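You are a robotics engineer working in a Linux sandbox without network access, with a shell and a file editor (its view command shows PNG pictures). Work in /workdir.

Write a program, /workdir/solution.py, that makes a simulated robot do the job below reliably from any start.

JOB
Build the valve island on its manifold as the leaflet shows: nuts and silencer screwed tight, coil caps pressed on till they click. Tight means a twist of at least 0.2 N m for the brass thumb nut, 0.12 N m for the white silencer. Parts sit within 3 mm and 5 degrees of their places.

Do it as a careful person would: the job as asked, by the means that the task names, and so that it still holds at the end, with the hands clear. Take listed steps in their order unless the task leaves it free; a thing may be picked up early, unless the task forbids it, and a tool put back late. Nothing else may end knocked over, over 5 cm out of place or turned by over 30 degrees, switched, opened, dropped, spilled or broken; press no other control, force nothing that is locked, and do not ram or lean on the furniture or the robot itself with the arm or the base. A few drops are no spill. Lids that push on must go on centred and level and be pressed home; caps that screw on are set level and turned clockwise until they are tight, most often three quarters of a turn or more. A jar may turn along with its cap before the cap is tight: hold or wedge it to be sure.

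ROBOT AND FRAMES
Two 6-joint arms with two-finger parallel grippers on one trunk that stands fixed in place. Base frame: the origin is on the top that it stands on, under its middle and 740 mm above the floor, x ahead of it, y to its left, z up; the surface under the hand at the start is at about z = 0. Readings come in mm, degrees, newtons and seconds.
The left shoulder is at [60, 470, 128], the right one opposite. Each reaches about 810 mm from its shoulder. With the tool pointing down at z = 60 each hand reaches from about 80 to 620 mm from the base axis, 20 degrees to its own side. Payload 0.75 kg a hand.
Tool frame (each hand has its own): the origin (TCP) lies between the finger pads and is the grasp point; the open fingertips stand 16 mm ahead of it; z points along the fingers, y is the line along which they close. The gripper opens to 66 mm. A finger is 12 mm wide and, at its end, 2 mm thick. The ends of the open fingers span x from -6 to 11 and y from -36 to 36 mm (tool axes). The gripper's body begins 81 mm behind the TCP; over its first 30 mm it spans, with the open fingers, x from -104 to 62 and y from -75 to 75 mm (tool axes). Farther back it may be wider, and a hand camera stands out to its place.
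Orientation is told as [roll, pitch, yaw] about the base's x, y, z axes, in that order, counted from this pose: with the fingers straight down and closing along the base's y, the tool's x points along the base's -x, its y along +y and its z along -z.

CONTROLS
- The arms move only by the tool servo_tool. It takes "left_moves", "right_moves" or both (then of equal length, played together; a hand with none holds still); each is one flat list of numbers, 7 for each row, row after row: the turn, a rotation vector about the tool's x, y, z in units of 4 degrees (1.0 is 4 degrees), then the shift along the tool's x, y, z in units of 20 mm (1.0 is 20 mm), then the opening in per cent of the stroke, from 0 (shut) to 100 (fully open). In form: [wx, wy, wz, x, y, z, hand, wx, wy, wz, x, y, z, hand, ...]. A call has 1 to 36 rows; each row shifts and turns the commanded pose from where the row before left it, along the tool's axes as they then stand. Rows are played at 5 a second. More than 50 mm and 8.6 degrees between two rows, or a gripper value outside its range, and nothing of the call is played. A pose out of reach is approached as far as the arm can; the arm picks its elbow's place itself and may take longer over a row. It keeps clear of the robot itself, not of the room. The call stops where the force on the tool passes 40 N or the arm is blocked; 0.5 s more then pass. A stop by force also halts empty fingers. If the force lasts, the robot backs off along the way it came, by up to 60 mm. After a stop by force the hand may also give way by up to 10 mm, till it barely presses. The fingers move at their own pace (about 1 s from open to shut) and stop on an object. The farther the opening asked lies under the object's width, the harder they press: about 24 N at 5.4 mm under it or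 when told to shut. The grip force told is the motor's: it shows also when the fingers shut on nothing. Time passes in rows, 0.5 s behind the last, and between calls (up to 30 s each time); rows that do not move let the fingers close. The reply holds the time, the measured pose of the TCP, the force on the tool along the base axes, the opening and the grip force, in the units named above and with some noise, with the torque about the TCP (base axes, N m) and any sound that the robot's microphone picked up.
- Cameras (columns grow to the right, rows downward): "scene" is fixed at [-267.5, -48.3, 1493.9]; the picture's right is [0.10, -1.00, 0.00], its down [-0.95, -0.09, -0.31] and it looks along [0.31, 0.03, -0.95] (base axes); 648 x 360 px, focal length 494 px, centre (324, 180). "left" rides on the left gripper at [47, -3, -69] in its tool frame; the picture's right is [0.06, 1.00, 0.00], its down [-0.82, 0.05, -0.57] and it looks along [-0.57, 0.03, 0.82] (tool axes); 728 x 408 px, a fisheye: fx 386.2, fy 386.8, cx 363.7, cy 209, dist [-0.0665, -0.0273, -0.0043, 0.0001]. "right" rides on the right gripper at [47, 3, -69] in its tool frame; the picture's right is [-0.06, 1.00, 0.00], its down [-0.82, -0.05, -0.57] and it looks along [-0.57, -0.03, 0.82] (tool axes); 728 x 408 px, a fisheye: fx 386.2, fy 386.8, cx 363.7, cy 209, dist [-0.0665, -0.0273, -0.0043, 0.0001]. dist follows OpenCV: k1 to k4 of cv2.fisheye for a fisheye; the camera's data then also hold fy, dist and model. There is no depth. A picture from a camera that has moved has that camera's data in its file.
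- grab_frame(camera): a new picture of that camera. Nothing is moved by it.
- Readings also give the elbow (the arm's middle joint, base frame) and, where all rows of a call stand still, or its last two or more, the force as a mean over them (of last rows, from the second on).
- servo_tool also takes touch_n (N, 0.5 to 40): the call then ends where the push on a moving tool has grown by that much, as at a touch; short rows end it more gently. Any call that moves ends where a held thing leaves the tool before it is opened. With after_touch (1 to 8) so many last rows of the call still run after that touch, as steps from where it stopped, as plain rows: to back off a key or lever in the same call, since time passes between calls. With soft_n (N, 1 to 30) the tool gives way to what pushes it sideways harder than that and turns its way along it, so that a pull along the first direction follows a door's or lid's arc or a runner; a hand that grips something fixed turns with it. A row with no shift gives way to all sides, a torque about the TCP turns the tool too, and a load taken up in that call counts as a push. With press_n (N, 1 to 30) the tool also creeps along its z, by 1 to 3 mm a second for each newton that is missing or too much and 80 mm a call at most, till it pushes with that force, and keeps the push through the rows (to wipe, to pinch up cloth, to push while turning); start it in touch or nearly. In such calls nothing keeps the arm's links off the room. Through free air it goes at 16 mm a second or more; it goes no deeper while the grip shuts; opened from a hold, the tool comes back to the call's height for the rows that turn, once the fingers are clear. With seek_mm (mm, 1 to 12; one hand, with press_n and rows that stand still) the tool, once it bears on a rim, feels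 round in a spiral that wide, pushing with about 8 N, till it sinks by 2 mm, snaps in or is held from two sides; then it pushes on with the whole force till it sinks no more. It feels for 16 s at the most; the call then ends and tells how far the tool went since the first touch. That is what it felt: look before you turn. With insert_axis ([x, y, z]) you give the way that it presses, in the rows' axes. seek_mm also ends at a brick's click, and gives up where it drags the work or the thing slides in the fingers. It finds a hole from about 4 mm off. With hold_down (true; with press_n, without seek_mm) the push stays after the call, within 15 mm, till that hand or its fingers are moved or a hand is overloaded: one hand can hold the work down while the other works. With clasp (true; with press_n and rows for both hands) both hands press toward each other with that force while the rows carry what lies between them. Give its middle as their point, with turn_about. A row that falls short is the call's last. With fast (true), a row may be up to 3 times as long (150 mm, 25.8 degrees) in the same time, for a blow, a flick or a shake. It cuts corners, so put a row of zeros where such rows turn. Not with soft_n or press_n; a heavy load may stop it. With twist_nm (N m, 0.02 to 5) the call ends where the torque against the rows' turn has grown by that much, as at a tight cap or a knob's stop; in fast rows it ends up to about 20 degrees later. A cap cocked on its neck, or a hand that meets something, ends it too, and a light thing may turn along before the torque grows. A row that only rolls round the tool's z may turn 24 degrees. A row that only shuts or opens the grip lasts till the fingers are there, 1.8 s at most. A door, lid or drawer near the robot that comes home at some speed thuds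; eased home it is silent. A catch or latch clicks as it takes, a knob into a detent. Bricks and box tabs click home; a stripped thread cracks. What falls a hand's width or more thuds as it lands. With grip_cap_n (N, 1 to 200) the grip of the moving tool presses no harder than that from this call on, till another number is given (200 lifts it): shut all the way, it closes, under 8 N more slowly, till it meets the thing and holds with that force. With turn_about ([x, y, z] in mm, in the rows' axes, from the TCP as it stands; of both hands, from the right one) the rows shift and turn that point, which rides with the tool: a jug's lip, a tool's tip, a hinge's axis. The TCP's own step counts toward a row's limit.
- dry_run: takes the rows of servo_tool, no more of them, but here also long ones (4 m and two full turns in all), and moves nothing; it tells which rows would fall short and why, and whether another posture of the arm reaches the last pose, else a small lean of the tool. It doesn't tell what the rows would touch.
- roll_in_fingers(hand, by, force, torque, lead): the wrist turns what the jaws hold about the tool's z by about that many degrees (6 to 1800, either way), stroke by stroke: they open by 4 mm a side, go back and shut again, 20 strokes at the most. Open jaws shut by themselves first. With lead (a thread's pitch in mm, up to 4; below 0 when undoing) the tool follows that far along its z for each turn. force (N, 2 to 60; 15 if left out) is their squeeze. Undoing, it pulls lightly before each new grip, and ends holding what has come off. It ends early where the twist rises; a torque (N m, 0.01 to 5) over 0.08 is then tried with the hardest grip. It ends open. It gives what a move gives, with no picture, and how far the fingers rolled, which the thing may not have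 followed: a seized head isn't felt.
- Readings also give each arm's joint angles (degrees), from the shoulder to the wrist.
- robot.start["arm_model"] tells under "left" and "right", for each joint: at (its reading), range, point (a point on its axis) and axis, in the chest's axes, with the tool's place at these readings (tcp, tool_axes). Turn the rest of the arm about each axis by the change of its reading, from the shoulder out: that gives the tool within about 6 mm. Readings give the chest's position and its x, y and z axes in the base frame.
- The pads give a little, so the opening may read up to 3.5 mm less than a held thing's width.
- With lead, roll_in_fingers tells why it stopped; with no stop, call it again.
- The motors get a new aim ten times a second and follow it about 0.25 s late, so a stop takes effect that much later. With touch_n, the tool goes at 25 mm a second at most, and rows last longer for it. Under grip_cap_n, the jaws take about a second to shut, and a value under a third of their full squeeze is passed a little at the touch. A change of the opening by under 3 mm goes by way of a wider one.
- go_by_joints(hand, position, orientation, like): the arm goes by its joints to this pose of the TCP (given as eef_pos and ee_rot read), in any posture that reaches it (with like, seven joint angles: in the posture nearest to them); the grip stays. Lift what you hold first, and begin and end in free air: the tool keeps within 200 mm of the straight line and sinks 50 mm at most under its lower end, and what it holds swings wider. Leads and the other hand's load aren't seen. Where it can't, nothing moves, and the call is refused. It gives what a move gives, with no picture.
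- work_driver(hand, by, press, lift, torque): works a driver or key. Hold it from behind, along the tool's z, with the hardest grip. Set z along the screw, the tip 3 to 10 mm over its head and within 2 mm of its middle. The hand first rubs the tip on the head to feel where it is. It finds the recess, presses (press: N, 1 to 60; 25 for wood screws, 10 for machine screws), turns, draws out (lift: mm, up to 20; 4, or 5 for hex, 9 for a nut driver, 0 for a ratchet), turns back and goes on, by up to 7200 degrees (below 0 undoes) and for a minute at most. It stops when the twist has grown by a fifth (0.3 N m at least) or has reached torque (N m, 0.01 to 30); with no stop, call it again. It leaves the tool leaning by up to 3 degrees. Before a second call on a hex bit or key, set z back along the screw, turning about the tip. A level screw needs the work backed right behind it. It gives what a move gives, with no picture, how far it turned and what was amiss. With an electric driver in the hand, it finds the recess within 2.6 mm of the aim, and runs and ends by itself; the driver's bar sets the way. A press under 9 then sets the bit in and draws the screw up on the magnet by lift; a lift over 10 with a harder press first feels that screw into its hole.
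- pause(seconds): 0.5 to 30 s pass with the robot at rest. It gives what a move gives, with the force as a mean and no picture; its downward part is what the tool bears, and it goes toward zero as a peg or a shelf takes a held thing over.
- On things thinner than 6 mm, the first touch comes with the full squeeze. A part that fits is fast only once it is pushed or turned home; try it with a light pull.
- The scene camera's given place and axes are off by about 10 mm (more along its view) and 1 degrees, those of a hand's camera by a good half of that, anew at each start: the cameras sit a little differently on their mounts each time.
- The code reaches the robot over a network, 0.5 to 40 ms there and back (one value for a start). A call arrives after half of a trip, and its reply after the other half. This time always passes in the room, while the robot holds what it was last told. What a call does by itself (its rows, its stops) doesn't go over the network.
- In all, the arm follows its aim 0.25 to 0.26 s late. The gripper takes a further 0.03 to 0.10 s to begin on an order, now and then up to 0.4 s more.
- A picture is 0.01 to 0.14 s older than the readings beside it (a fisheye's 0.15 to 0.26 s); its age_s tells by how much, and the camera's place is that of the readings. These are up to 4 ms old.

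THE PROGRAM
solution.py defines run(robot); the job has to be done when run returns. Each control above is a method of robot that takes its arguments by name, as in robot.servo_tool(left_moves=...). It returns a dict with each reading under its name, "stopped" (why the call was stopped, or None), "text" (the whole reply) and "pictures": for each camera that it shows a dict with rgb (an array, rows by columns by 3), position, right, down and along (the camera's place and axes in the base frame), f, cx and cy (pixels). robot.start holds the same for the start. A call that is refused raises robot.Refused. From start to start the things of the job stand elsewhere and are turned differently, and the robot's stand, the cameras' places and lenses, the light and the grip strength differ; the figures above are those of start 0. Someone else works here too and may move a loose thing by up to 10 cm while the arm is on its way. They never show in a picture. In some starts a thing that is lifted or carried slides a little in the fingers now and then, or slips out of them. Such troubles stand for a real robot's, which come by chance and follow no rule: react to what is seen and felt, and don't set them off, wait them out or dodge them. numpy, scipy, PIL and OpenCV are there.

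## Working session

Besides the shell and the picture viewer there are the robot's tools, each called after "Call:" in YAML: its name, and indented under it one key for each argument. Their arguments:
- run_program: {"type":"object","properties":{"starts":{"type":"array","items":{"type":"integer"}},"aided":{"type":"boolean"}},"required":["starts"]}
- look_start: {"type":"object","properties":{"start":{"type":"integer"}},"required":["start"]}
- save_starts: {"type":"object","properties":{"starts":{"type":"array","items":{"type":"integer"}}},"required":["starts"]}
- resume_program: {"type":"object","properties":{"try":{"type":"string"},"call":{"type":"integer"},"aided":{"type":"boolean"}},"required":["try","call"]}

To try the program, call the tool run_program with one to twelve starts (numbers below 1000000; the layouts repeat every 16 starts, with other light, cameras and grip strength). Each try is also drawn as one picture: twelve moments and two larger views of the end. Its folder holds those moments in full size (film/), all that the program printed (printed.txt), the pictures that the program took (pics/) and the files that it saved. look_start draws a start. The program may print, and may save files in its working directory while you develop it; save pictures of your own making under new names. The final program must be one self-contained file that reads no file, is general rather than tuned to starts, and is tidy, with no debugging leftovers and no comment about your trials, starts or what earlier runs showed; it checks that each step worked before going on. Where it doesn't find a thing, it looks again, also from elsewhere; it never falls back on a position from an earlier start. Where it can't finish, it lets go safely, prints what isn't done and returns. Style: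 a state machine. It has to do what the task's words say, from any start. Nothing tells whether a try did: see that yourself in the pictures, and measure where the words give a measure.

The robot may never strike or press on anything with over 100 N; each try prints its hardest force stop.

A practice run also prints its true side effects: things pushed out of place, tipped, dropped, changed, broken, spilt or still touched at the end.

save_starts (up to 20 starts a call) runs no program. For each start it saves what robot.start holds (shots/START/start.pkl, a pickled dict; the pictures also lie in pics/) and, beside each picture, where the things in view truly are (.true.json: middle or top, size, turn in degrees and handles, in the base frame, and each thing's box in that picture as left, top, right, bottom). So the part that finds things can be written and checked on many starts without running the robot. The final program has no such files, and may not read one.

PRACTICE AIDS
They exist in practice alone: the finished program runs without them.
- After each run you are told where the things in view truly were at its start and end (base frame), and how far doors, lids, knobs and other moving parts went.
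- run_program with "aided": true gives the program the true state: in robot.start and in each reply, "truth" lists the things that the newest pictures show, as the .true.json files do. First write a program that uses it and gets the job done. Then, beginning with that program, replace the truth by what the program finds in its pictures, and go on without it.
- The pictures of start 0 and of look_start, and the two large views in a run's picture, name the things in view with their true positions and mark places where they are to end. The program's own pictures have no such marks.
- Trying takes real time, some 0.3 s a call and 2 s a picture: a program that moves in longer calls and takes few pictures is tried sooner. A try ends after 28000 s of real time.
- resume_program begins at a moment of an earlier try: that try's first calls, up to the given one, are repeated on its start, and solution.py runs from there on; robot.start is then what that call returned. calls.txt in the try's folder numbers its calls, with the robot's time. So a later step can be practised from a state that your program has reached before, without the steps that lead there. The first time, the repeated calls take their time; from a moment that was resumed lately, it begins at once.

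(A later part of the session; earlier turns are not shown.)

```bash
cd /workdir && cat src/a_geometry.py src/b_shapes.py
```

```text
"""Builds the valve island of the leaflet with two arms and their hand cameras.

Lengths are in mm, angles in radians unless a name says degrees, poses are 4 x 4 matrices. The joint
readings are some degrees off, so each arm is first calibrated on the manifold; "world" poses are poses in
the frame that both arms then share. A state machine fetches, fits, fastens and checks one part after another.
"""
import functools
import itertools
from dataclasses import dataclass, field

import cv2
import numpy as np
from scipy.optimize import least_squares
from scipy.spatial.transform import Rotation

cv2.setNumThreads(1)
DEG = np.pi / 180


# ------------------------------------------------------------------------------------------------ geometry

def shift(x=0.0, y=0.0, z=0.0):
    pose = np.eye(4)
    pose[:3, 3] = x, y, z
    return pose


def turn(axis, angle):
    """The turn about the x (0), y (1) or z (2) axis."""
    pose, i, j = np.eye(4), (axis + 1) % 3, (axis + 2) % 3
    pose[i, i] = pose[j, j] = np.cos(angle)
    pose[j, i], pose[i, j] = np.sin(angle), -np.sin(angle)
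    return pose


def from_vector(vector):
    """The pose with this rotation vector (first three numbers) and position (last three)."""
    pose = shift(*vector[3:])
    pose[:3, :3] = cv2.Rodrigues(np.array(vector[:3], float))[0]
    return pose


def to_vector(pose):
    return np.r_[Rotation.from_matrix(pose[:3, :3]).as_rotvec(), pose[:3, 3]]


def inverse(pose):
    back = np.eye(4)
    back[:3, :3] = pose[:3, :3].T
    back[:3, 3] = -back[:3, :3] @ pose[:3, 3]
    return back


def apply(pose, points):
    return np.asarray(points, float) @ pose[:3, :3].T + pose[:3, 3]


def heading(pose):
    return np.arctan2(pose[1, 0], pose[0, 0])


def tilt(pose):
    return np.arccos(np.clip(pose[2, 2], -1, 1))


def level(pose):
    return shift(*pose[:3, 3]) @ turn(2, heading(pose))


def apart(a, b):
    """The level distance between two poses."""
    return np.hypot(*(a[:2, 3] - b[:2, 3]))


def straight_way(start, end, step):
    """The poses after start up to end, at most step mm and step degrees apart."""
    move = to_vector(inverse(start) @ end)
    count = 1 + int(max(np.linalg.norm(move[:3]) / DEG, np.linalg.norm(move[3:])) / step)
    return [start @ from_vector(move * k / count) for k in range(1, count + 1)]


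def spread(turns_deg, shifts):
    """Six standard deviations for a pose, from one or three for its turns and for its shifts."""
    return np.r_[np.broadcast_to(turns_deg, 3) * DEG, np.broadcast_to(shifts, 3)]


def grid(*axes):
    """All triples from three lists of numbers."""
    return np.stack(np.meshgrid(*axes, indexing="ij"), -1).reshape(-1, 3)


def steps(limit, step):
    return np.arange(-(limit // step), limit // step + 1) * step


DOWN = turn(1, np.pi)


def tool_pose(position, yaw=0.0, pitch=0.0):
    """Fingers down; the camera looks along yaw, and a pitch leans the fingertips toward its side."""
    return shift(*position) @ turn(2, yaw) @ turn(1, pitch) @ DOWN


# ---------------------------------------------------------------------------------------------- kinematics

SHOULDERS = {"left": np.array([60.0, 470.0, 128.0]), "right": np.array([60.0, -470.0, 128.0])}
UPPER_ARM, ELBOW_BEND, FOREARM, HAND = 305.86, 11.227 * DEG, 300.0, 199.7
JOINT_RANGE = np.array([[-170, -95, 24, -100, 10, -168], [170, 66, 172, 100, 122, 168]]) * DEG


def forward(side, q):
    """The tool's pose at these joint angles."""
    elbow = shift(*SHOULDERS[side]) @ turn(2, q[0]) @ turn(1, q[1] + ELBOW_BEND) @ shift(z=UPPER_ARM)
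    wrist = elbow @ turn(1, q[2] - ELBOW_BEND - np.pi / 2) @ shift(x=FOREARM)
    return wrist @ turn(0, q[3]) @ turn(1, q[4]) @ turn(0, q[5]) @ turn(1, np.pi / 2) @ shift(z=HAND)


def joints_for(side, tool):
    """The joint angles for this pose of the tool; the arm is stretched where the pose is too far."""
    wrist = tool[:3, 3] - HAND * tool[:3, 2] - SHOULDERS[side]
    reach = min(np.linalg.norm(wrist), UPPER_ARM + FOREARM - 1e-6)
    at_shoulder = np.arccos((UPPER_ARM ** 2 + reach ** 2 - FOREARM ** 2) / (2 * UPPER_ARM * reach))
    at_elbow = np.arccos((UPPER_ARM ** 2 + FOREARM ** 2 - reach ** 2) / (2 * UPPER_ARM * FOREARM))
    waist = np.arctan2(wrist[1], wrist[0])
    shoulder = np.arctan2(np.hypot(*wrist[:2]), wrist[2]) - at_shoulder - ELBOW_BEND
    elbow = np.pi - at_elbow + ELBOW_BEND
    rest = turn(1, np.pi / 2 - shoulder - elbow) @ turn(2, -waist) @ tool @ turn(1, -np.pi / 2)
    return np.array([waist, shoulder, elbow, np.arctan2(rest[1, 0], -rest[2, 0]),
                     np.arccos(np.clip(rest[0, 0], -1, 1)), np.arctan2(rest[0, 1], rest[0, 2])])


def tool_reading(reply, side):
    pose = shift(*reply[side + "_eef_pos"])
    pose[:3, :3] = Rotation.from_euler("xyz", reply[side + "_ee_rot"], degrees=True).as_matrix()
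    return pose @ DOWN


def camera_reading(data):
    pose = shift(*data["position"])
    pose[:3, :3] = Rotation.from_matrix(np.c_[data["right"], data["down"], data["along"]]).as_matrix()
    return pose
from a_geometry import *


# -------------------------------------------------------------------------------------------------- shapes

# How the colour changes from inside a thing to outside it.
TONES = {"any": (0, 0, 0), "dark": (0.58, 0.58, 0.58), "light": (-0.58, -0.58, -0.58), "green": (1, -1, 0),
         "yellow": (-0.5, -0.5, 1), "brass": (-1, 0, 1)}
UP = np.array([0.0, 0.0, 1.0])


class Shape:
    """Boxes and upright posts, with points along the edges that a camera may see of them.

    Each edge point has six vectors: its place, the edge's direction, the normals of the two faces that meet
    there, the way out of the thing and the tone.
    """

    def __init__(self, step=1.0):
        """Straight edges get a point every step, round ones every mm."""
        self.step, self.boxes, self.posts, self.edges = step, [], [], np.zeros((0, 6, 3))

    def members(self, pose):
        """The (shape, pose) pairs that may hide this one's edges."""
        return [(self, pose)] if self.boxes or self.posts else []

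    def line(self, start, end, face, other, out, tone):
        start, end = np.array(start, float), np.array(end, float)
        count = max(2, round(np.linalg.norm(end - start) / self.step))
        places = start + np.outer((np.arange(count) + 0.5) / count, end - start)
        rows = np.broadcast_arrays(places, (end - start) / np.linalg.norm(end - start), face, other, out, TONES[tone])
        self.edges = np.r_[self.edges, np.stack(rows, 1)]
        return self

    def rim(self, x, y, z, radius, tone, facing=1, wall=0):
        """A level circle; without a wall it is the mouth of a hole."""
        count = max(12, round(2 * np.pi * radius))
        angles = np.arange(count) * 2 * np.pi / count
        out = np.c_[np.cos(angles), np.sin(angles), 0 * angles]
        rows = np.broadcast_arrays(out * radius + (x, y, z), np.cross(UP, out), facing * UP, wall * out,
                                   out + wall * facing * UP, TONES[tone])
        self.edges = np.r_[self.edges, np.stack(rows, 1)]
        return self

    def box(self, xs, ys, zs, tone=None):
        ends, axes = np.array([xs, ys, zs], float).T, np.eye(3)
        self.boxes.append(ends)
        for a, i, j in itertools.product(range(3), (0, 1), (0, 1)) if tone else ():
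            b, c = (a + 1) % 3, (a + 2) % 3
            corners = ends.copy()
            corners[:, b], corners[:, c] = ends[i, b], ends[j, c]
            face, other = (2 * i - 1) * axes[b], (2 * j - 1) * axes[c]
            self.line(*corners, face, other, face + other, tone)
        return self

    def post(self, x, y, zs, radius, tone=None, rims=(True, True)):
        self.posts.append((np.array([x, y], float), zs, radius, tone))
        for z, facing, wanted in zip(zs, (-1, 1), rims):
            if tone and wanted:
                self.rim(x, y, z, radius, tone, facing, wall=1)
        return self

    def edges_from(self, eye):
        """Place, direction, way out and tone of the edge points that face this eye."""
        place, along, face, other, out, tone = self.edges.transpose(1, 0, 2)
        first, second = ((eye - place) * face).sum(1) > 0, ((eye - place) * other).sum(1) > 0
        rows = [np.stack([place, along, out, tone * (first != second)[:, None]], 1)[first | second]]
        for centre, zs, radius, tone in self.posts:
            way = eye[:2] - centre
            if tone and np.hypot(*way) > 1.3 * radius:
                heights = np.arange(zs[0] + self.step / 2, zs[1], self.step)
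                for sign in (-1, 1):
                    angle = np.arctan2(way[1], way[0]) + sign * np.arccos(radius / np.hypot(*way))
                    out = np.array([np.cos(angle), np.sin(angle), 0])
                    places = np.r_[centre, 0] + radius * out + np.outer(heights, UP)
                    rows.append(np.stack(np.broadcast_arrays(places, UP, out, TONES[tone]), 1))
        return np.concatenate(rows)

    def solids(self):
        """The boxes' low and high corners; the posts' middles, feet, tops and radii."""
        boxes = np.reshape(self.boxes, (-1, 2, 3))
        posts = np.reshape([(*centre, *zs, radius) for centre, zs, radius, _ in self.posts], (-1, 5))
        return boxes[:, 0], boxes[:, 1], posts[:, :2], *posts[:, 2:].T

    def bounds(self):
        """The middle and half the size of a box round the solids."""
        lows, highs, middles, feet, tops, radii = self.solids
        corners = np.r_[lows, highs, np.c_[middles - radii[:, None], feet], np.c_[middles + radii[:, None], tops]]
        return (corners.min(0) + corners.max(0)) / 2, np.ptp(corners, axis=0) / 2

    def hides(self, eye, points, grow):
        """Which points lie behind or inside the solids, seen from the eye."""
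        lows, highs, middles, feet, tops, radii = self.solids
        rays = points - eye + 1e-9
        a, b = (lows - grow - eye) / rays[:, None], (highs + grow - eye) / rays[:, None]
        square, starts = (rays[:, :2] ** 2).sum(1, keepdims=True), eye[:2] - middles
        nearest = -rays[:, :2] @ starts.T / square
        half = np.sqrt(np.maximum(nearest ** 2 - ((starts ** 2).sum(1) - (radii + grow) ** 2) / square, 0))
        c, d = (feet - grow - eye[2]) / rays[:, 2:], (tops + grow - eye[2]) / rays[:, 2:]
        enter = np.hstack([np.minimum(a, b).max(2), np.maximum(nearest - half, np.minimum(c, d))])
        leave = np.hstack([np.maximum(a, b).min(2), np.minimum(nearest + half, np.maximum(c, d))])
        return ((leave > enter) & (enter < 1) & (leave > 0)).any(1)

    def distance(self, points):
        """How far each point is from the solids; below zero inside them."""
        lows, highs, middles, feet, tops, radii = self.solids
        points = points[:, None]
        beside = np.linalg.norm(points[..., :2] - middles, axis=2) - radii
        above = np.maximum(feet - points[..., 2], points[..., 2] - tops)
        beyond = np.hstack([np.maximum(lows - points, points - highs), np.dstack([beside, above, beside - 1e3])])
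        return (np.linalg.norm(np.maximum(beyond, 0), axis=2) + np.minimum(beyond.max(2), 0)).min(1)


class Group:
    """Several (shape, pose) pairs that are looked for as one."""

    def __init__(self, things):
        self.things = things

    def members(self, pose):
        return [(shape, pose @ own) for shape, own in self.things]

    def edges_from(self, eye):
        parts = [(shape.edges_from(apply(inverse(pose), eye)), pose) for shape, pose in self.things]
        return np.concatenate([np.hstack([apply(pose, rows[:, :1]), rows[:, 1:3] @ pose[:3, :3].T, rows[:, 3:]])
                               for rows, pose in parts])


# The world's origin is on the table under the manifold's middle, with x toward its back and y to the left.
DECK = 32.0
STATIONS = (72.0, 24.0, -24.0, -72.0)
STUD_X, STUD_Y, STUD_SHOULDER, STUD_TOP = -22.0, 120.0, DECK + 26.3, DECK + 50.0
EXHAUST = (27.0, -120.0)
DOWEL_TOP = DECK + 10.7
PLATE_HEIGHT, VALVE_HEIGHT, TUBE_X, TUBE_TOP, COIL_HEIGHT, BAR_HEIGHT = 4.0, 23.0, 17.0, 63.0, 30.0, 8.0


def manifold_shape():
    shape = Shape(4).box((-44.9, 44.9), (-144.8, 144.8), (0, DECK), "dark").rim(*EXHAUST, DECK, 6.5, "dark")
    shape.box((-60, -45), (-90, 90), (8, 24)).box((-15, 15), (-170, 170), (0, 7))
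    for y in STATIONS:
        for x in (-14, 0, 14):
            shape.rim(x, y, DECK + 0.3, 3.27, "dark")
        for x in (-28, 28):
            shape.post(x, y, (DECK, DOWEL_TOP), 2.5)
    for y in (-STUD_Y, STUD_Y):
        shape.post(STUD_X, y, (DECK, STUD_SHOULDER), 6.9, "any", rims=(False, True))
        shape.post(STUD_X, y, (STUD_SHOULDER, STUD_TOP), 2.9, "any", rims=(False, False))
    return shape


def plate_shape():
    shape = Shape().box((-34.85, 34.85), (-12.9, 12.9), (0.5, PLATE_HEIGHT - 0.5), "green")
    for x, radius in ((-28, 3.17), (-14, 4.1), (0, 4.1), (14, 4.1), (28, 3.17)):
        shape.rim(x, 0, PLATE_HEIGHT - 0.5, radius, "any")
    return shape


def valve_shape():
    shape = Shape().box((-34.75, 34.75), (-12.8, 12.8), (0, VALVE_HEIGHT), "any")
    shape.box((32.2, 34.75), (-12.8, 12.8), (VALVE_HEIGHT, 26), "any")
    shape.post(TUBE_X, 0, (VALVE_HEIGHT, TUBE_TOP - 2), 4.47, "any", rims=(True, False))
    return shape.rim(TUBE_X, 0, TUBE_TOP - 0.6, 3.6, "any")


def coil_shape():
    shape = Shape().box((-13.87, 13.87), (-12.87, 12.87), (0, COIL_HEIGHT), "dark").rim(0, 0, COIL_HEIGHT, 5.2, "dark")
    shape.box((-17.9, -13.87), (-8.8, 8.8), (8.3, 25.9), "dark")
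    for y in (-5, 5):
        shape.box((-24.9, -17.9), (y - 0.4, y + 0.4), (16.3, 22), "brass")
    return shape


def bar_shape():
    shape = Shape(5).box((-133.9, 133.9), (-7.93, 7.93), (0.2, BAR_HEIGHT - 0.2), "any")
    return shape.rim(-STUD_Y, 0, BAR_HEIGHT, 3.55, "any").rim(STUD_Y, 0, BAR_HEIGHT, 3.55, "any")


def cap_shape():
    return Shape().post(0, 0, (0, 12.2), 9.47, "yellow").post(0, 0, (12.2, 14), 8.05).rim(0, 0, 14, 8.05, "any")


def nut_shape():
    shape = Shape().post(0, 0, (0, 6.5), 7).post(0, 0, (6.5, 15), 12.55, "brass", rims=(True, False))
    return shape.post(0, 0, (15, 15.8), 11.8).rim(0, 0, 15.8, 12.1, "any").rim(0, 0, 15.8, 3.35, "any")


def silencer_shape():
    shape = Shape().post(0, 0, (0, 10), 6).post(0, 0, (10, 17), 11.4)
    return shape.post(0, 0, (17, 49.6), 11.47, "any").rim(0, 0, 51.1, 9.9, "any")


def leaflet_shape():
    """The board in its own plane: x runs up it from the middle of its foot."""
    shape = Shape(4).box((0, 297), (-211, 211), (-4, 0))
    for start, end, out in (((0, -210), (0, 210), (-1, 0, 0)), ((0, 210), (297, 210), (0, 1, 0)),
                            ((0, -210), (297, -210), (0, -1, 0))):
        shape.line((*start, 0), (*end, 0), UP, 0, out, "light")
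    return shape


def robot_shape():
    """What stands on the table of the robot, in its base frame: the mast and the arms' feet."""
    shape = Shape().post(-10, 0, (0, 45), 50).post(-10, 0, (45, 100), 38).post(-15, 0, (100, 700), 22)
    for x, y, _ in SHOULDERS.values():
        shape.post(x, y, (0, 8), 100).post(x, y, (8, 165), 70)
    return shape


def finger_shape(width):
    """Three sharp edges of each finger, in the tool's frame."""
    shape = Shape()
    for sign in (-1, 1):
        y = sign * width / 2
        for start, end, out in (((9, y, 16), (-1, y, 16), UP),
                                ((-1.8, y + sign * 0.15, 14), (-15.6, y + sign * 4, -23.5), (-1, 0, 0)),
                                ((9.2, y + sign * 2.7, 14), (14, y + sign * 13.5, -10.5), (1, sign, 0))):
            shape.line(start, end, -UP, 0, out, "dark")
    return shape


def finger_corners(width, sign, z):
    """The corners of a cut through one finger, in the tool's frame."""
    back = 16 - z
    return [(x, sign * (width / 2 + y), z) for x in (-1.2 - 0.37 * back, 9 + 0.2 * back)
            for y in (0.1 * back, 2 + 0.44 * back)]


@functools.lru_cache
def hand_points(width):
    """Points over the fingers, their rail, the two camera cases and the wrist, in the tool's frame."""
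    boxes = [((-22, 22), (-77, 77), (-104, -79)), ((22, 60), (-11, 11), (-91, -71)),
             ((-112, -38), (-22, 22), (-138, -90)), ((-38, 38), (-38, 38), (-220, -104))]
    points = [grid(*(np.linspace(low, high, (high - low) // 18 + 2) for low, high in box)) for box in boxes]
    for sign, back in itertools.product((-1, 1), (0, 4, 9, 15, 22, 30, 39, 49, 60, 72)):
        ys = sign * (width / 2 + np.linspace(0.1 * back, min(2 + 0.44 * back, 28), 2 + back // 25))
        points.append(grid(np.linspace(-1.2 - 0.37 * back, 9 + 0.27 * back, 3 + back // 12), ys, [16 - back]))
    return np.concatenate(points)


def clearance(points, things, limit=20.0):
    """How near the points come to any of these (shape, pose) pairs, up to the limit."""
    for shape, pose in things:
        (middle, half), local = shape.bounds, apply(inverse(pose), points)
        near = local[(np.abs(local - middle) < half + max(limit, 0)).all(1)]
        limit = min(limit, shape.distance(near).min()) if len(near) else limit
    return limit


MANIFOLD, LEAFLET, ROBOT = manifold_shape(), leaflet_shape(), robot_shape()
LEAFLET_LEAN = shift(z=4) @ turn(1, -61 * DEG)
TABLE = np.array([[-415.0, -590.0], [365.0, 590.0]])

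# Colours against the table's grey: the ranges of red, green and blue as shares of the greatest, and of that.
COLOURS = {"green": ((0, 0.78), (1, 1), (0, 0.85), (0.25, 9)), "blue": ((0, 0.75), (0, 0.9), (1, 1), (0.3, 9)),
           "yellow": ((0.88, 1), (0.85, 1), (0, 0.62), (0.4, 9)), "brass": ((0.95, 1), (0.6, 1), (0, 0.78), (0.3, 9)),
           "white": ((0.85, 1), (0.85, 1), (0.8, 1), (1.05, 9)), "grey": ((0.85, 1), (0.85, 1), (0.85, 1), (0.62, 9)),
           "black": ((0.8, 1), (0.8, 1), (0.8, 1), (0, 0.85)), "steel": ((0.93, 1), (0.85, 1), (0.75, 1), (0.2, 1.3))}


@dataclass(eq=False)
class Kind:
    """A kind of part. Its frame is at its foot, with x along its length; the fingers close along its y."""
    name: str
    count: int
    shape: Shape
    colour: str
    length: float
    width: float
    top: float
    ends: int  # How many turns about z leave it alike; 0 if it is round.
    patches: list  # Where its top shows its colour.
    hold: float  # How far over its foot the fingertips take it.
    entry: float  # How far over its seat it first meets what guides it.
    places: tuple = (0,)  # Where along it the fingertips may take it.
    leans: tuple = (0, -15, 15)  # The hand's pitches in degrees with which it can be fitted.
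    rest: float = 0.0  # How far over the table it may lie.
    short: float = 0.0  # How far over its seat it may stop before it is let go, screwed or pressed.
    twist: float = 0.0  # The twist in N m that makes it tight.
    squeeze: float = 200.0  # The most that the fingers press while they turn it; they slip before its thread strips.

    def points(self):
        """Points over its solids."""
        middle, half = self.shape.bounds
        points = middle + grid(*(np.linspace(-size, size, int(size / 3) + 2) for size in half))
        return points[self.shape.distance(points) < 2]


RING = [(np.cos(a), np.sin(a)) for a in np.arange(8) * np.pi / 4]
VALVE_TOP = list(itertools.product(range(-28, 9, 6), (-8, 0, 8)))
PLATE = Kind("seal plate", 4, plate_shape(), "green", 70, 26, PLATE_HEIGHT, 2,
             list(itertools.product(range(-28, 29, 7), (-8.5, 8.5))), hold=-1, entry=11, rest=14, short=3.5)
BLUE_VALVE = Kind("blue valve", 2, valve_shape(), "blue", 70, 26, VALVE_HEIGHT, 1, VALVE_TOP,
                  hold=10, entry=8, places=(0, -6, 8, -14))
SILVER_VALVE = Kind("silver valve", 2, valve_shape(), "grey", 70, 26, VALVE_HEIGHT, 1, VALVE_TOP,
                    hold=10, entry=8, places=(0, -6, 8, -14))
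BAR = Kind("clamp bar", 1, bar_shape(), "steel", 268, 16, BAR_HEIGHT, 2, [(x, 0) for x in range(-108, 109, 9)],
           hold=0.5, entry=STUD_TOP - DECK - PLATE_HEIGHT - VALVE_HEIGHT, leans=(-10,), rest=4)
NUT = Kind("brass nut", 2, nut_shape(), "brass", 25, 25, 16, 0, [(8 * x, 8 * y) for x, y in RING],
           hold=5, entry=15, places=(-4,), short=6, twist=0.2)
SILENCER = Kind("silencer", 1, silencer_shape(), "white", 23, 23, 51, 0, [(5 * x, 5 * y) for x, y in RING],
                hold=35, entry=8, places=(-4,), short=3.5, twist=0.12, squeeze=20)
COIL = Kind("coil", 4, coil_shape(), "black", 28, 26, COIL_HEIGHT, 1, [(9 * x, 9 * y) for x, y in RING],
            hold=13, entry=TUBE_TOP - VALVE_HEIGHT)
CAP = Kind("coil cap", 4, cap_shape(), "yellow", 19, 19, 14, 0, [(0, 0)] + [(3 * x, 3 * y) for x, y in RING],
           hold=3, entry=10, short=3)
KINDS = (PLATE, BLUE_VALVE, CAP, NUT, BAR, COIL, SILENCER, SILVER_VALVE)


def leaflet_steps():
    """The kinds of part and their seats in the world, in the leaflet's order."""
    plate_top = DECK + PLATE_HEIGHT
    valve_top = plate_top + VALVE_HEIGHT
    valves = (BLUE_VALVE, SILVER_VALVE, SILVER_VALVE, BLUE_VALVE)
    return [*((PLATE, shift(0, y, DECK)) for y in STATIONS),
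            *((kind, shift(0, y, plate_top)) for kind, y in zip(valves, STATIONS)),
            (BAR, shift(STUD_X, 0, valve_top) @ turn(2, np.pi / 2)),
            *((NUT, shift(STUD_X, y, valve_top + BAR_HEIGHT)) for y in (STUD_Y, -STUD_Y)),
            (SILENCER, shift(*EXHAUST, DECK - 8)),
            *((COIL, shift(TUBE_X, y, valve_top)) for y in STATIONS),
            *((CAP, shift(TUBE_X, y, valve_top + COIL_HEIGHT)) for y in STATIONS)]
```

```bash
cd /workdir && cat src/c_vision.py; cat build.py; cat devtail.py
```

```text
from b_shapes import *


# -------------------------------------------------------------------------------------------------- vision

class Picture:
    """A picture of a hand's fisheye camera, with the camera's pose and the pixels that show no finger."""

    def __init__(self, data, pose, mount, width, grey=150.0):
        self.rgb, self.pose, self.grey, self.kept_slopes = data["rgb"], pose, grey, {}
        self.focal, self.centre, self.bend = np.array([data["f"], data["fy"]]), (data["cx"], data["cy"]), data["dist"]
        self.smooth = cv2.GaussianBlur(self.rgb.astype(np.float32), (0, 0), 0.8)
        self.clear = np.zeros(self.rgb.shape[:2], np.uint8)
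        cv2.circle(self.clear, tuple(map(int, self.centre)), 352, 1, -1)
        self.clear[:3], self.clear[-3:] = 0, 0
        for sign, z in itertools.product((-1, 1), np.arange(16, -56, -8)) if mount is not None else ():
            corners = finger_corners(width, sign, z) + finger_corners(width, sign, z - 8)
            outline = cv2.convexHull(self.project(apply(pose @ inverse(mount), corners)).astype(np.int32))
            cv2.fillConvexPoly(self.clear, outline, 0)
            cv2.polylines(self.clear, [outline], True, 0, 7)

    @property
    def eye(self):
        return self.pose[:3, 3]

    def project(self, points):
        local = (points - self.eye) @ self.pose[:3, :3]
        radius = np.hypot(local[..., 0], local[..., 1]) + 1e-9
        angle = np.minimum(np.arctan2(radius, local[..., 2]), 1.3)
        square, k = angle * angle, self.bend
        scale = angle * (1 + square * (k[0] + square * (k[1] + square * (k[2] + square * k[3])))) / radius
        return local[..., :2] * scale[..., None] * self.focal + self.centre

    def shows(self, pixels):
        return read_at(self.clear, pixels, cv2.INTER_NEAREST) > 0

    def colours(self, points):
        """The colours at these places against the table's grey, and which of the places are in view."""
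        pixels = self.project(points)
        return (read_at(self.smooth, pixels) / self.grey).astype(np.float32), self.shows(pixels)

    def slopes(self, blur):
        """How the blurred colours change across and down the picture."""
        if blur not in self.kept_slopes:
            soft = cv2.GaussianBlur(self.smooth, (0, 0), blur)
            self.kept_slopes = {blur: [cv2.Sobel(soft, -1, *way) / 8 * self.clear[..., None] for way in ((1, 0), (0, 1))]}
        return self.kept_slopes[blur]

    def hidden(self, points, things, grow):
        """Which points lie behind any of these (shape, pose) pairs."""
        behind = np.zeros(len(points), bool)
        if len(points) and things:
            middle = points.mean(0)
            sight, size = middle - self.eye, np.linalg.norm(points - middle, axis=1).max() + grow
            for shape, pose in things:
                centre, half = shape.bounds
                way = apply(pose, centre) - self.eye
                if np.linalg.norm(way - sight * min(1, way @ sight / (sight @ sight))) < np.linalg.norm(half) + size:
                    back = inverse(pose)
                    behind |= shape.hides(apply(back, self.eye), apply(back, points), grow)
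        return behind

    def edge_rows(self, shape, pose, others=(), every=1):
        """The shape's edge points that are in view, in its own frame."""
        rows = shape.edges_from(apply(inverse(pose), self.eye))[::every]
        rows = rows[self.shows(self.project(apply(pose, rows[:, 0])))]
        places = apply(pose, rows[:, 0])
        return rows[~(self.hidden(places, shape.members(pose), -0.25) | self.hidden(places, others, 0.3))]

    def trace(self, rows, pose):
        """The places of these edge points, their pixels, their outward normals in the picture and their tones."""
        places = apply(pose, rows[:, :1] + 0.1 * rows[:, :3] * [[0], [1], [1]])
        pixels, along, out = self.project(places).transpose(1, 0, 2)
        normals = (along - pixels)[:, ::-1] * (1, -1)
        normals /= np.linalg.norm(normals, axis=1, keepdims=True) + 1e-12
        normals[(normals * (out - pixels)).sum(1) < 0] *= -1
        return places[:, 0], pixels, normals, rows[:, 3]

    def edges(self, shape, pose, others=(), every=1):
        return self.trace(self.edge_rows(shape, pose, others, every), pose)

    def nearest_edges(self, pixels, normals, tones, reach):
        """How far along each normal the likeliest edge of that tone lies, and how sharp it is (0 to 1)."""
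        steps = np.arange(-reach - 1.5, reach + 1.6, 0.5)
        colours = read_at(self.smooth, pixels[:, None] + normals[:, None] * steps[:, None], cv2.INTER_CUBIC)
        rise = toned(colours[:, 2:] - colours[:, :-2], tones[:, None])
        before, at, after, steps = rise[:, :-2], rise[:, 1:-1], rise[:, 2:], steps[2:-2]
        sharp = np.where((at > before) & (at >= after) & (at > 1.5), at / (np.abs(at) + 8), 0)
        best = np.arange(len(at)), (sharp * np.exp(-(steps / reach) ** 2)).argmax(1)
        bend = np.minimum(before[best] - 2 * at[best] + after[best], -1e-6)
        return np.where(sharp[best] > 0, steps[best[1]] + 0.25 * (before - after)[best] / bend, 0), sharp[best]


def read_at(image, pixels, mode=cv2.INTER_LINEAR):
    if pixels.size == 0:
        return np.zeros(pixels.shape[:-1] + image.shape[2:], image.dtype)
    grid = pixels.astype(np.float32).reshape(-1, pixels.shape[-2], 2)
    return cv2.remap(image, grid, None, mode).reshape(pixels.shape[:-1] + image.shape[2:])


def toned(change, tones, plain=1.0):
    """A colour change measured along the tone, or its size where there is no tone."""
    return np.where(tones.any(-1), (change * tones).sum(-1), plain * np.linalg.norm(change, axis=-1))


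@dataclass
class Fit:
    """A pose, what the edges say of it (an information matrix in its own axes) and the share of them found."""
    pose: np.ndarray
    information: np.ndarray
    support: float
    points: int


def fit(views, pose, doubt, others=(), reaches=(6, 4, 3, 2, 2), about=None):
    """Moves the pose till the shapes' edges lie on those of the pictures; views are (picture, shape) pairs.

    doubt holds the standard deviations of the pose's departure from about (by default, where it starts).
    """
    about, prior = pose if about is None else about, np.diag(1 / doubt ** 2)
    for count, reach in enumerate(reaches):
        if count % 3 == 0:
            in_view = [(picture, picture.edge_rows(shape, pose, others)) for picture, shape in views]
        rows = []
        for picture, edge_rows in in_view:
            places, pixels, normals, tones = picture.trace(edge_rows, pose)
            pulls = ((picture.project(places + 0.01 * pose[:3, :3].T[:, None]) - pixels) * normals).sum(2).T / 0.01
            if len(places):
                rows.append(np.c_[np.cross(apply(inverse(pose), places), pulls), pulls,
                                  np.stack(picture.nearest_edges(pixels, normals, tones, reach), 1)])
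        if not rows:
            return Fit(pose, np.zeros((6, 6)), 0.0, 0)
        rows = np.concatenate(rows)
        slopes, gaps, sharp = rows[:, :6], rows[:, 6], rows[:, 7]
        departure, step = to_vector(inverse(about) @ pose), np.zeros(6)
        for scale in np.maximum(reach / np.arange(2, 6), 0.5):
            weights = sharp / (1 + ((gaps - slopes @ step) / scale) ** 2) ** 2 / (2 * scale) ** 2
            information = slopes.T @ (slopes * weights[:, None])
            step = np.linalg.solve(information + prior, slopes.T @ (weights * gaps) - prior @ departure)
        pose = pose @ from_vector(step)
    found = (np.abs(gaps - slopes @ step) < 1) * np.minimum(2 * sharp, 1)
    return Fit(pose, information, found.mean(), len(found))


def scan(views, poses, offsets, blur, others=(), every=2):
    """For each pose, the offset that lays the shapes best on the pictures' edges: (score, pose), best first."""
    results = []
    for pose in poses:
        total, count = np.zeros(len(offsets)), 1
        for picture, shape in views:
            across, down = picture.slopes(blur)
            places, _, normals, tones = picture.edges(shape, pose, others, every)
            pixels = picture.project(places + offsets[:, None])
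            rise = toned(read_at(across, pixels) * normals[:, :1] + read_at(down, pixels) * normals[:, 1:], tones, 0.5)
            total, count = total + (rise / (np.abs(rise) + 2)).sum(1), count + len(places)
        results.append((total.max() / count, shift(*offsets[total.argmax()]) @ pose))
    return sorted(results, key=lambda result: -result[0])


def adjoint(pose):
    """Carries a small turn and shift from the pose's axes into those that it is given in."""
    matrix = np.kron(np.eye(2), pose[:3, :3])
    matrix[3:, :3] = np.cross(pose[:3, 3], pose[:3, :3].T).T
    return matrix


def find_manifold(picture):
    """Searches the middle of the table, in a picture whose pose is only roughly known."""
    views = [(picture, MANIFOLD)]
    starts = scan(views, [shift(x=320) @ turn(2, yaw * DEG) for yaw in steps(24, 3)],
                  grid(steps(140, 5), steps(140, 5), [0]), blur=2.5, every=5)
    return max((fit(views, pose, spread(5, 30), reaches=(14, 12, 10, 8, 6, 4, 3, 2, 2)) for _, pose in starts[:3]),
               key=lambda found: found.support)


def find_leaflet(pictures):
    """The pose of the board, which leans back behind the manifold, and how well it matches (0 to 1)."""
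    views = [(picture, LEAFLET) for picture in pictures]
    poses = [shift(x=150) @ turn(2, yaw * DEG) @ LEAFLET_LEAN for yaw in steps(12, 1.5)]
    score, pose = scan(views, poses, grid(steps(60, 3), steps(120, 6), [0]), blur=3, every=4)[0]
    return pose, score


def has_colour(colours, name):
    most = colours.max(-1, keepdims=True)
    values, (low, high) = np.concatenate([colours / (most + 1e-9), most], -1), np.transpose(COLOURS[name])
    return ((values >= low - 1e-4) & (values <= high + 1e-4)).all(-1)


def outline_scores(picture, kind, points, scale):
    """How well the outline and colour of the kind's top show round each point of a square grid, and at what yaw."""
    colours, seen = picture.colours(points)
    coloured = has_colour(colours, kind.colour) & seen
    layers = np.dstack([np.log(colours + 0.05), coloured]).astype(np.float32)
    layers[~seen, :3] = np.nan
    long, wide, middle = kind.length / scale, kind.width / scale, (len(points) - 1) / 2
    best, best_yaw = np.zeros((2, *seen.shape), np.float32)
    span = 1 if not kind.ends else 90 if kind.length < 1.2 * kind.width else 180
    for yaw in np.arange(0, span, min(12, 900 / kind.length)) if coloured.sum() > 0.3 * long * wide else ():
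        rotate = cv2.getRotationMatrix2D((middle, middle), -yaw, 1)
        turned = cv2.warpAffine(layers, rotate, seen.shape)
        score = cv2.blur(turned[..., 3], (round(0.7 * wide), round(0.8 * long)))
        for way, half, size in ((0, long / 2, (round(0.7 * wide), 1)), (1, wide / 2, (1, round(0.8 * long)))):
            change = cv2.transform(cv2.absdiff(np.roll(turned, 1, way), np.roll(turned, -1, way)), np.c_[1.0, 1, 1, 0])
            cv2.patchNaNs(change, 0)
            side = cv2.blur(change / (change + 0.3), size)
            ends = np.roll(side, round(half), way) * np.roll(side, -round(half), way)
            score *= np.sqrt(np.maximum(ends, 0))
        score = cv2.warpAffine(score, rotate, seen.shape, flags=cv2.WARP_INVERSE_MAP + cv2.INTER_LINEAR)
        best_yaw[score > best] = yaw * DEG
        best = np.maximum(best, score)
    return best, best_yaw, seen


def spot(pictures, kind, others, near=None):
    """Poses where the pictures agree that such a part may stand, best first; near a place, if one is given."""
    scale, radius = 3.0 if kind.length > 50 else 2.0, 370 if near is None else 200
    size = np.r_[np.ptp(TABLE, axis=0) / scale + 1].astype(int)
    total, views, best, best_yaw = np.zeros((4, *size), np.float32)
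    axis = steps(radius, scale)
    for picture in pictures:
        middle = np.round(((picture.eye if near is None else near)[:2] - TABLE[0]) / scale).astype(int)
        x, y = TABLE[0] + scale * middle
        points = grid(x + axis, y + axis, [kind.top + kind.rest]).reshape(len(axis), len(axis), 3)
        score, yaw, seen = outline_scores(picture, kind, points, scale)
        coarse = points[::5, ::5]
        free = ~picture.hidden(coarse.reshape(-1, 3), others, -4).reshape(coarse.shape[:2])
        seen &= cv2.resize(free.astype(np.uint8), seen.shape, interpolation=cv2.INTER_NEAREST) > 0
        weight = cv2.erode(seen.astype(np.float32), np.ones((round(20 / scale),) * 2))
        weight *= (np.hypot(*np.meshgrid(axis, axis)) < radius) / np.linalg.norm(points - picture.eye, axis=2) ** 3
        onto_table = np.c_[np.eye(2), middle[::-1] - len(axis) // 2]
        score, yaw, weight = (cv2.warpAffine(layer, onto_table, size[::-1], flags=cv2.INTER_NEAREST)
                              for layer in (score, yaw, weight))
        total += weight * cv2.GaussianBlur(cv2.dilate(score, np.ones((3, 3))), (3, 3), 0)
        views += weight
        best_yaw = np.where(weight * score ** 3 > best, yaw, best_yaw)
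        best = np.maximum(best, weight * score ** 3)
    score = total / (views + 0.2 / 400 ** 3)
    peaks = np.argwhere((score > 0.12) & (score == cv2.dilate(score, np.ones((9, 9)))))
    found = [(score[i, j], shift(*TABLE[0] + (scale * i, scale * j), kind.rest) @ turn(2, best_yaw[i, j])) for i, j in peaks]
    return sorted(found, key=lambda result: -result[0])


def spot_bar(pictures, others):
    """Poses where a dark ridge of the bar's size crosses the table, best first."""
    axis = steps(660, 3)
    points = grid(axis, axis, [BAR_HEIGHT]).reshape(len(axis), len(axis), 3)
    on_table = ((points[..., :2] > TABLE[0]) & (points[..., :2] < TABLE[1])).all(2)
    shade, nearest = np.full(on_table.shape, np.nan, np.float32), np.full(on_table.shape, 550.0)
    for picture in pictures:
        colours, seen = picture.colours(points)
        distance = np.linalg.norm(points - picture.eye, axis=2)
        seen &= on_table & (distance < nearest)
        seen[seen] = ~picture.hidden(points[seen], others, 3)
        shade[seen], nearest[seen] = np.log(colours[seen].mean(1) + 0.05), distance[seen]
    found, middle = [], (len(axis) - 1) / 2
    for yaw in np.arange(0, 180, 1.5):
        turned = cv2.warpAffine(shade, cv2.getRotationMatrix2D((middle, middle), -yaw, 1), shade.shape)
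        beside, inside = ([np.roll(turned, way * cells, 1) for way in (-1, 1)] for cells in (5, 1))
        ridge = np.minimum(*beside) - np.maximum(*inside)
        score = cv2.blur(np.nan_to_num(ridge / (np.abs(ridge) + 0.1)), (3, round(BAR.length / 3)))
        i, j = np.unravel_index(score.argmax(), score.shape)
        found.append((score[i, j], turn(2, yaw * DEG) @ shift(axis[i], axis[j], BAR.rest)))
    return sorted(found, key=lambda result: -result[0])


def coloured_share(picture, kind, pose, others=()):
    """The share of the part's top, where that is in view, that has the kind's colour."""
    points = apply(pose, [(x, y, kind.top + 0.5) for x, y in kind.patches])
    colours, seen = picture.colours(points)
    seen &= ~picture.hidden(points, [(kind.shape, pose), *others], 0)
    return has_colour(colours[seen], kind.colour).sum() / max(seen.sum(), 0.4 * len(points))


def examine(pictures, kind, pose, others, slack=6.0):
    """Fits a loose part that stands within slack of this pose. Its support counts its colour too."""
    views = [(picture, kind.shape) for picture in pictures]
    if kind is BAR:
        poses = [pose @ turn(2, yaw * DEG) @ turn(1, pitch * DEG) for yaw in steps(3, 1) for pitch in steps(2.5, 2.5)]
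        offsets = grid(steps(3 * slack, 3), steps(slack + 4, 1.25), steps(4, 4))
        starts = [start @ shift(z=4) @ turn(0, roll * DEG) @ shift(z=-4) for roll in (0, -28, 28)
                  for _, start in scan(views, poses, offsets @ level(pose)[:3, :3].T, 1.2, others, every=3)[:2]]
    else:
        swing = min((slack + 4) / kind.length, 0.4) if kind.ends else 0
        poses = [pose @ turn(2, yaw) for yaw in steps(swing, 0.08)]
        starts = [scan(views, poses, grid(steps(slack, 1.2), steps(slack, 1.2), [0]), 1.5, others, every=3)[0][1]]
    doubt = spread((3, 2, 3) if kind is BAR else (0.4, 0.4, 5), (5, 5, 6 if kind.rest else 2))
    found = max((fit(views, start, doubt, others, reaches=(5, 3, 2, 2)) for start in starts),
                key=lambda each: each.support - 0.12 * tilt(each.pose))
    found.support *= min(1.0, max(coloured_share(picture, kind, found.pose, others) for picture in pictures) / 0.7)
    return found


def identify(pictures, kind, pose, others):
    """Examines the part each way round that the outline of its top allows, and takes the likeliest."""
    count = 4 if kind is COIL else 2 if kind.ends == 1 else 1
    fits = [examine(pictures, kind, pose @ turn(2, 2 * np.pi * k / count), others) for k in range(count)]
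    return max(fits, key=lambda each: (each.support - 0.4) * each.points)


class Calibration:
    """Where an arm's tool and camera truly are in the world, given its joint readings."""

    DOUBT = np.r_[np.array([30, 0.5, 0.5, 4, 4, 4]) * DEG, 1000, 1000, 15]
    WOBBLE = spread(0.12, 0.35)

    def __init__(self, side, told_mount):
        self.side, self.told_mount, self.seen_mount = side, told_mount, told_mount
        self.sightings, self.grey = [], 150.0
        self.adopt(np.zeros(15))

    def adopt(self, values):
        """The values: the base's yaw, five joint offsets, the base's place, the camera's move on its mount."""
        self.values, self.offsets = values, np.r_[0, values[1:6]]
        self.base = shift(*values[6:9]) @ turn(2, values[0])
        self.mount = from_vector(values[9:]) @ self.seen_mount

    def tool(self, q):
        return self.base @ forward(self.side, q + self.offsets)

    def joints(self, tool):
        return joints_for(self.side, inverse(self.base) @ tool) - self.offsets

    def joints_in(self, data):
        return joints_for(self.side, camera_reading(data) @ inverse(self.told_mount))

    def picture(self, data, width):
        return Picture(data, self.tool(self.joints_in(data)) @ self.mount, self.mount, width, self.grey)

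    def see_fingers(self, shots):
        """Finds the camera's place on the tool from (picture data, opening) pairs."""
        views = [(Picture(data, self.told_mount, None, width), finger_shape(width)) for data, width in shots]
        start = scan(views, [np.eye(4)], grid(steps(12, 1), steps(12, 1), steps(24, 2)), blur=2.5, every=4)[0][1]
        found = fit(views, start, spread(0.6, 8), reaches=(10, 8, 6, 4, 3, 2, 2))
        self.seen_mount = inverse(found.pose) @ self.told_mount
        self.adopt(self.values)
        return found.support > 0.6

    def see_manifold(self, data, picture, found):
        """Adds a view in which the manifold was found, and fits the values to all such views."""
        camera = inverse(found.pose) @ picture.pose
        carry = adjoint(inverse(camera))
        covariance = carry @ np.linalg.inv(found.information + np.diag(1 / spread(5, 30) ** 2)) @ carry.T
        weights = np.linalg.inv(np.linalg.cholesky(covariance + np.diag(self.WOBBLE ** 2)))
        if not self.sightings:
            base = inverse(shift(*found.pose[:2, 3]) @ turn(2, heading(found.pose)))
            self.adopt(np.r_[heading(base), np.zeros(5), base[:3, 3], np.zeros(6)])
        self.sightings.append((self.joints_in(data), camera, weights))

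        def misfit(values):
            self.adopt(values)
            gaps = [w @ to_vector(inverse(self.tool(q) @ self.mount) @ seen) for q, seen, w in self.sightings]
            return np.concatenate([*gaps, values[:9] / self.DOUBT, values[9:] / spread(0.3, 0.25)])

        scale = np.r_[[DEG] * 6, [4] * 3, spread(1, 4)]
        self.adopt(least_squares(misfit, self.values, loss="soft_l1", x_scale=scale, ftol=1e-4).x)
"""python3 build.py final | python3 build.py [key=value ...]  (keys: stop, run+call [resume], at, pre, extra)"""
import glob,re,sys
def source():
    out=''
    for f in sorted(glob.glob('/workdir/src/?_*.py')):
        s=open(f).read(); out+=re.sub(r'^from [a-z]_\w+ import \*\n','',s)
    return out
if __name__=='__main__':
    out=source()
    if sys.argv[1:]!=['final']:
        o=dict(a.split('=',1) for a in sys.argv[1:])
        if 'call' in o: o['call']=int(o['call']); o['state']=f"/workdir/runs/{o['run']}/st/{o['call']:04d}.pkl"; open(o['state'])
        out+=f"\n\nOPT = {o!r}\n"+open('/workdir/devtail.py').read()
        if 'extra' in o: out+='\n'+open(o['extra']).read()
    open('/workdir/solution.py','w').write(out); compile(out,'s','exec'); print(out.count('\n'),'lines')


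# ================= DEV =================
import pickle as _pk, os as _os, json as _js, time as _tm, sys as _sys, traceback as _tb
np.set_printoptions(precision=2, suppress=True, linewidth=200)
class Rec:
    def __init__(s, robot, n=0):
        s.r, s.n, s.start, s.Refused = robot, n, robot.start, robot.Refused
        s.f = open('log.pks', 'wb'); s.t = open('trace.txt', 'w', buffering=1); s.t0 = _tm.time(); s.dump('start', {}, robot.start)
    def dump(s, name, kw, r):
        r = dict(r); r['pictures'] = {k: {a: b for a, b in v.items() if a != 'rgb'} for k, v in (r.get('pictures') or {}).items()}
        _pk.dump((s.n, name, kw, r, ARMS()), s.f); s.f.flush()
    def __getattr__(s, name):
        if name.startswith('__'): raise AttributeError(name)
        def call(**kw):
            t = _tm.time()
            try: r = getattr(s.r, name)(**kw)
            except s.Refused as e:
                s.n += 1; s.dump(name, kw, {'refused': str(e)}); LOG('REFUSED', name, e); raise
            s.n += 1; s.dump(name, kw, r)
            h = kw.get('hand') or kw.get('camera') or ('left' if 'left_moves' in kw else 'right')
            o = {k: (len(v) // 7 if k.endswith('moves') else v) for k, v in kw.items() if k not in ('hand', 'camera', 'position', 'orientation', 'like', 'insert_axis')}
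            a = ARM.get(h); x = ''
            if h + '_eef_pos' in r and a:
                T = a.calibration.tool(joints_for(h, tool_reading(r, h))); x = f"{T[:3, 3].round(1)} e{(T - a.meant)[:3, 3].round(1)} w{r[h + '_width']} g{r[h + '_grasp_force']} F{r[h + '_force']} T{-tool_reading(r, h)[:3, 2] @ r[h + '_ft_torque']:.2f} t{r['t']}"
            extra = [l for l in r['text'].split('\n') if l and not l.startswith(('t:', 'left_', 'right_', 'chest', 'truth', 'left joints', 'right joints'))] if name != 'grab_frame' else ''
            s.t.write(f"  #{s.n} {name[:5]} {h[0]} {' '.join(f'{k[-7:]}={v}' for k, v in o.items())} {x} {extra or ''} [{_tm.time() - t:.1f}]\n")
            return r
        return call
ARM, REC = {}, []
def ARMS(): return {h: dict(aim=a.aim.copy(), goal=a.goal.copy(), ways=a.ways.copy(), sag=a.sag.copy(), opening=a.opening) for h, a in ARM.items() if hasattr(a, 'aim_known')}
def LOG(*a):
    if REC: REC[0].t.write(' '.join(map(str, a)) + '\n')
def dv(T):
    v = to_vector(T); v[:3] /= DEG; return v
def xyh(T): return np.r_[T[:3, 3], heading(T) / DEG]
_init = Arm.__init__
def _ai(s, robot, side): _init(s, robot, side); ARM[side] = s
Arm.__init__ = _ai
class _P(_pk.Pickler):
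    def persistent_id(s, o):
        if isinstance(o, Rec): return 'robot'
        if isinstance(o, (Shape, Kind)):
            for k, v in globals().items():
                if v is o: return k
                if isinstance(v, Kind) and v.shape is o: return k + '.shape'
        if isinstance(o, np.ndarray) and o.shape[:2] == (408, 728): return 'None'
        if isinstance(o, type) and globals().get(o.__name__) is o and o.__module__ == __name__: return o.__name__
class _U(_pk.Unpickler):
    def persistent_load(s, k): return REC[0] if k == 'robot' else eval(k)
def draw(p, things=(), s=1.5, others=(), gamma=.75, text=None):
    im = cv2.resize((255 * (p.rgb / 255.) ** gamma).astype(np.uint8), None, fx=s, fy=s, interpolation=cv2.INTER_CUBIC)
    for sh, T, oth in things:
        _, uv, n, t = p.edges(sh, T, oth)
        if not len(uv): continue
        d, w = p.nearest_edges(uv, n, t, 2)
        for u, g in zip(uv, (abs(d) < 1) & (w > 0)): cv2.circle(im, tuple(np.round(((u + .5) * s - .5) * 16).astype(int).tolist()), 10, (0, 255, 0) if g else (255, 0, 0), -1, cv2.LINE_AA, 4)
    if text: cv2.putText(im, text, (5, 18), 0, .55, (255, 255, 0), 1, cv2.LINE_AA)
    return im
def nameof(sh): return next((k.name for k in KINDS if k.shape is sh), 'manifold' if sh is MANIFOLD else 'group' if isinstance(sh, Group) else 'shape')
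_fit = fit; FITS = {}; QUIET = [0]
def fit(views, pose, doubt, others=(), *a, **k):
    f = _fit(views, pose, doubt, others, *a, **k); p, sh = views[0]
    if not QUIET[0] and REC:
        LOG(f"    fit {nameof(sh)} s{f.support:.2f} n{f.points} at {xyh(f.pose)} tilt {tilt(f.pose) / DEG:.1f} d {dv(inverse(pose) @ f.pose)}")
        if FITS.get('p') is not p: FITS.update(p=p, l={}, n=REC[0].n)
        key = nameof(sh), round(f.pose[0, 3] / 15), round(f.pose[1, 3] / 15)
        if key not in FITS['l'] or FITS['l'][key][0] < f.support: FITS['l'][key] = f.support, (sh, f.pose, others)
        FITS['dirty'] = True
    return f
def flush():
    if FITS.get('dirty'):
        _os.makedirs('dbg', exist_ok=True); FITS['dirty'] = False
        cv2.imwrite(f"dbg/{FITS['n']:04d}.jpg", draw(FITS['p'], [v[1] for v in FITS['l'].values()], text=f"#{FITS['n']} " + ' '.join(f'{k[0]} {v[0]:.2f}' for k, v in FITS['l'].items()))[..., ::-1])
_look = Arm.look
def _lk(s): flush(); return _look(s)
Arm.look = _lk
_fp = find_parts
def find_parts(*a, **k):
    QUIET[0] += 1; t = _tm.process_time()
    try: r = _fp(*a, **k)
    finally: QUIET[0] -= 1
    LOG('  found', a[1].name, *[xyh(p.pose).round() for p in r], f'{_tm.process_time() - t:.1f}s'); return r
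_settle = Arm.land
def _st(s, goal, *a, **k):
    r = _settle(s, goal, *a, **k); LOG('    landed', goal[:3, 3], dv(inverse(goal) @ s.pose), 'sag', s.sag / DEG); return r
Arm.land = _st
def wrap(job_class):
    def make(name, f):
        def state(job):
            flush(); _os.makedirs('st', exist_ok=True); r = REC[0]
            with open(f'st/{r.n:04d}.pkl', 'wb') as h: _P(h).dump((job, name))
            k = job.steps[0] if job.steps else None
            LOG(f"== {name} @{r.n} real {_tm.time() - r.t0:.0f} cpu {_tm.process_time():.0f}", k[0].name + str(k[1][:2, 3]) if k else '', 'part', xyh(job.part.pose) if job.part else '')
            if OPT.get('stop') and eval(OPT['stop']): raise SystemExit
            try: return f(job)
            except Exception as e: LOG('!! ', name, repr(e)); raise
        state.__name__ = name; return state
    for name in STATES:
        if hasattr(job_class, name): setattr(job_class, name, make(name, getattr(job_class, name)))
STATES = 'calibrate survey choose approach pick put_down mount screw press check search recover finish'.split()
wrap(Job)
_run = run
def run(robot):
    rec = Rec(robot, OPT.get('call', 0)); REC[:] = [rec]
    try:
        if OPT.get('state'):
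            job, name = _U(open(OPT['state'], 'rb')).load()
            for a in job.arms:
                ARM[a.side] = a
            if OPT.get('pre'): exec(OPT['pre'], globals(), dict(job=job))
            job.run(getattr(job, OPT.get('at', name)))
        else:
            job = Job(rec); K = int(_os.getcwd().split('start')[-1])
            if OPT.get('only'): job.steps = [job.steps[i] for i in eval(OPT['only']).get(K, range(20))]
            job.run(job.calibrate)
    except SystemExit: pass
    except Exception: LOG(_tb.format_exc()); print(_tb.format_exc()[-600:])
    flush(); print('real', round(_tm.time() - rec.t0), 'cpu', round(_tm.process_time()), 'calls', rec.n)
```

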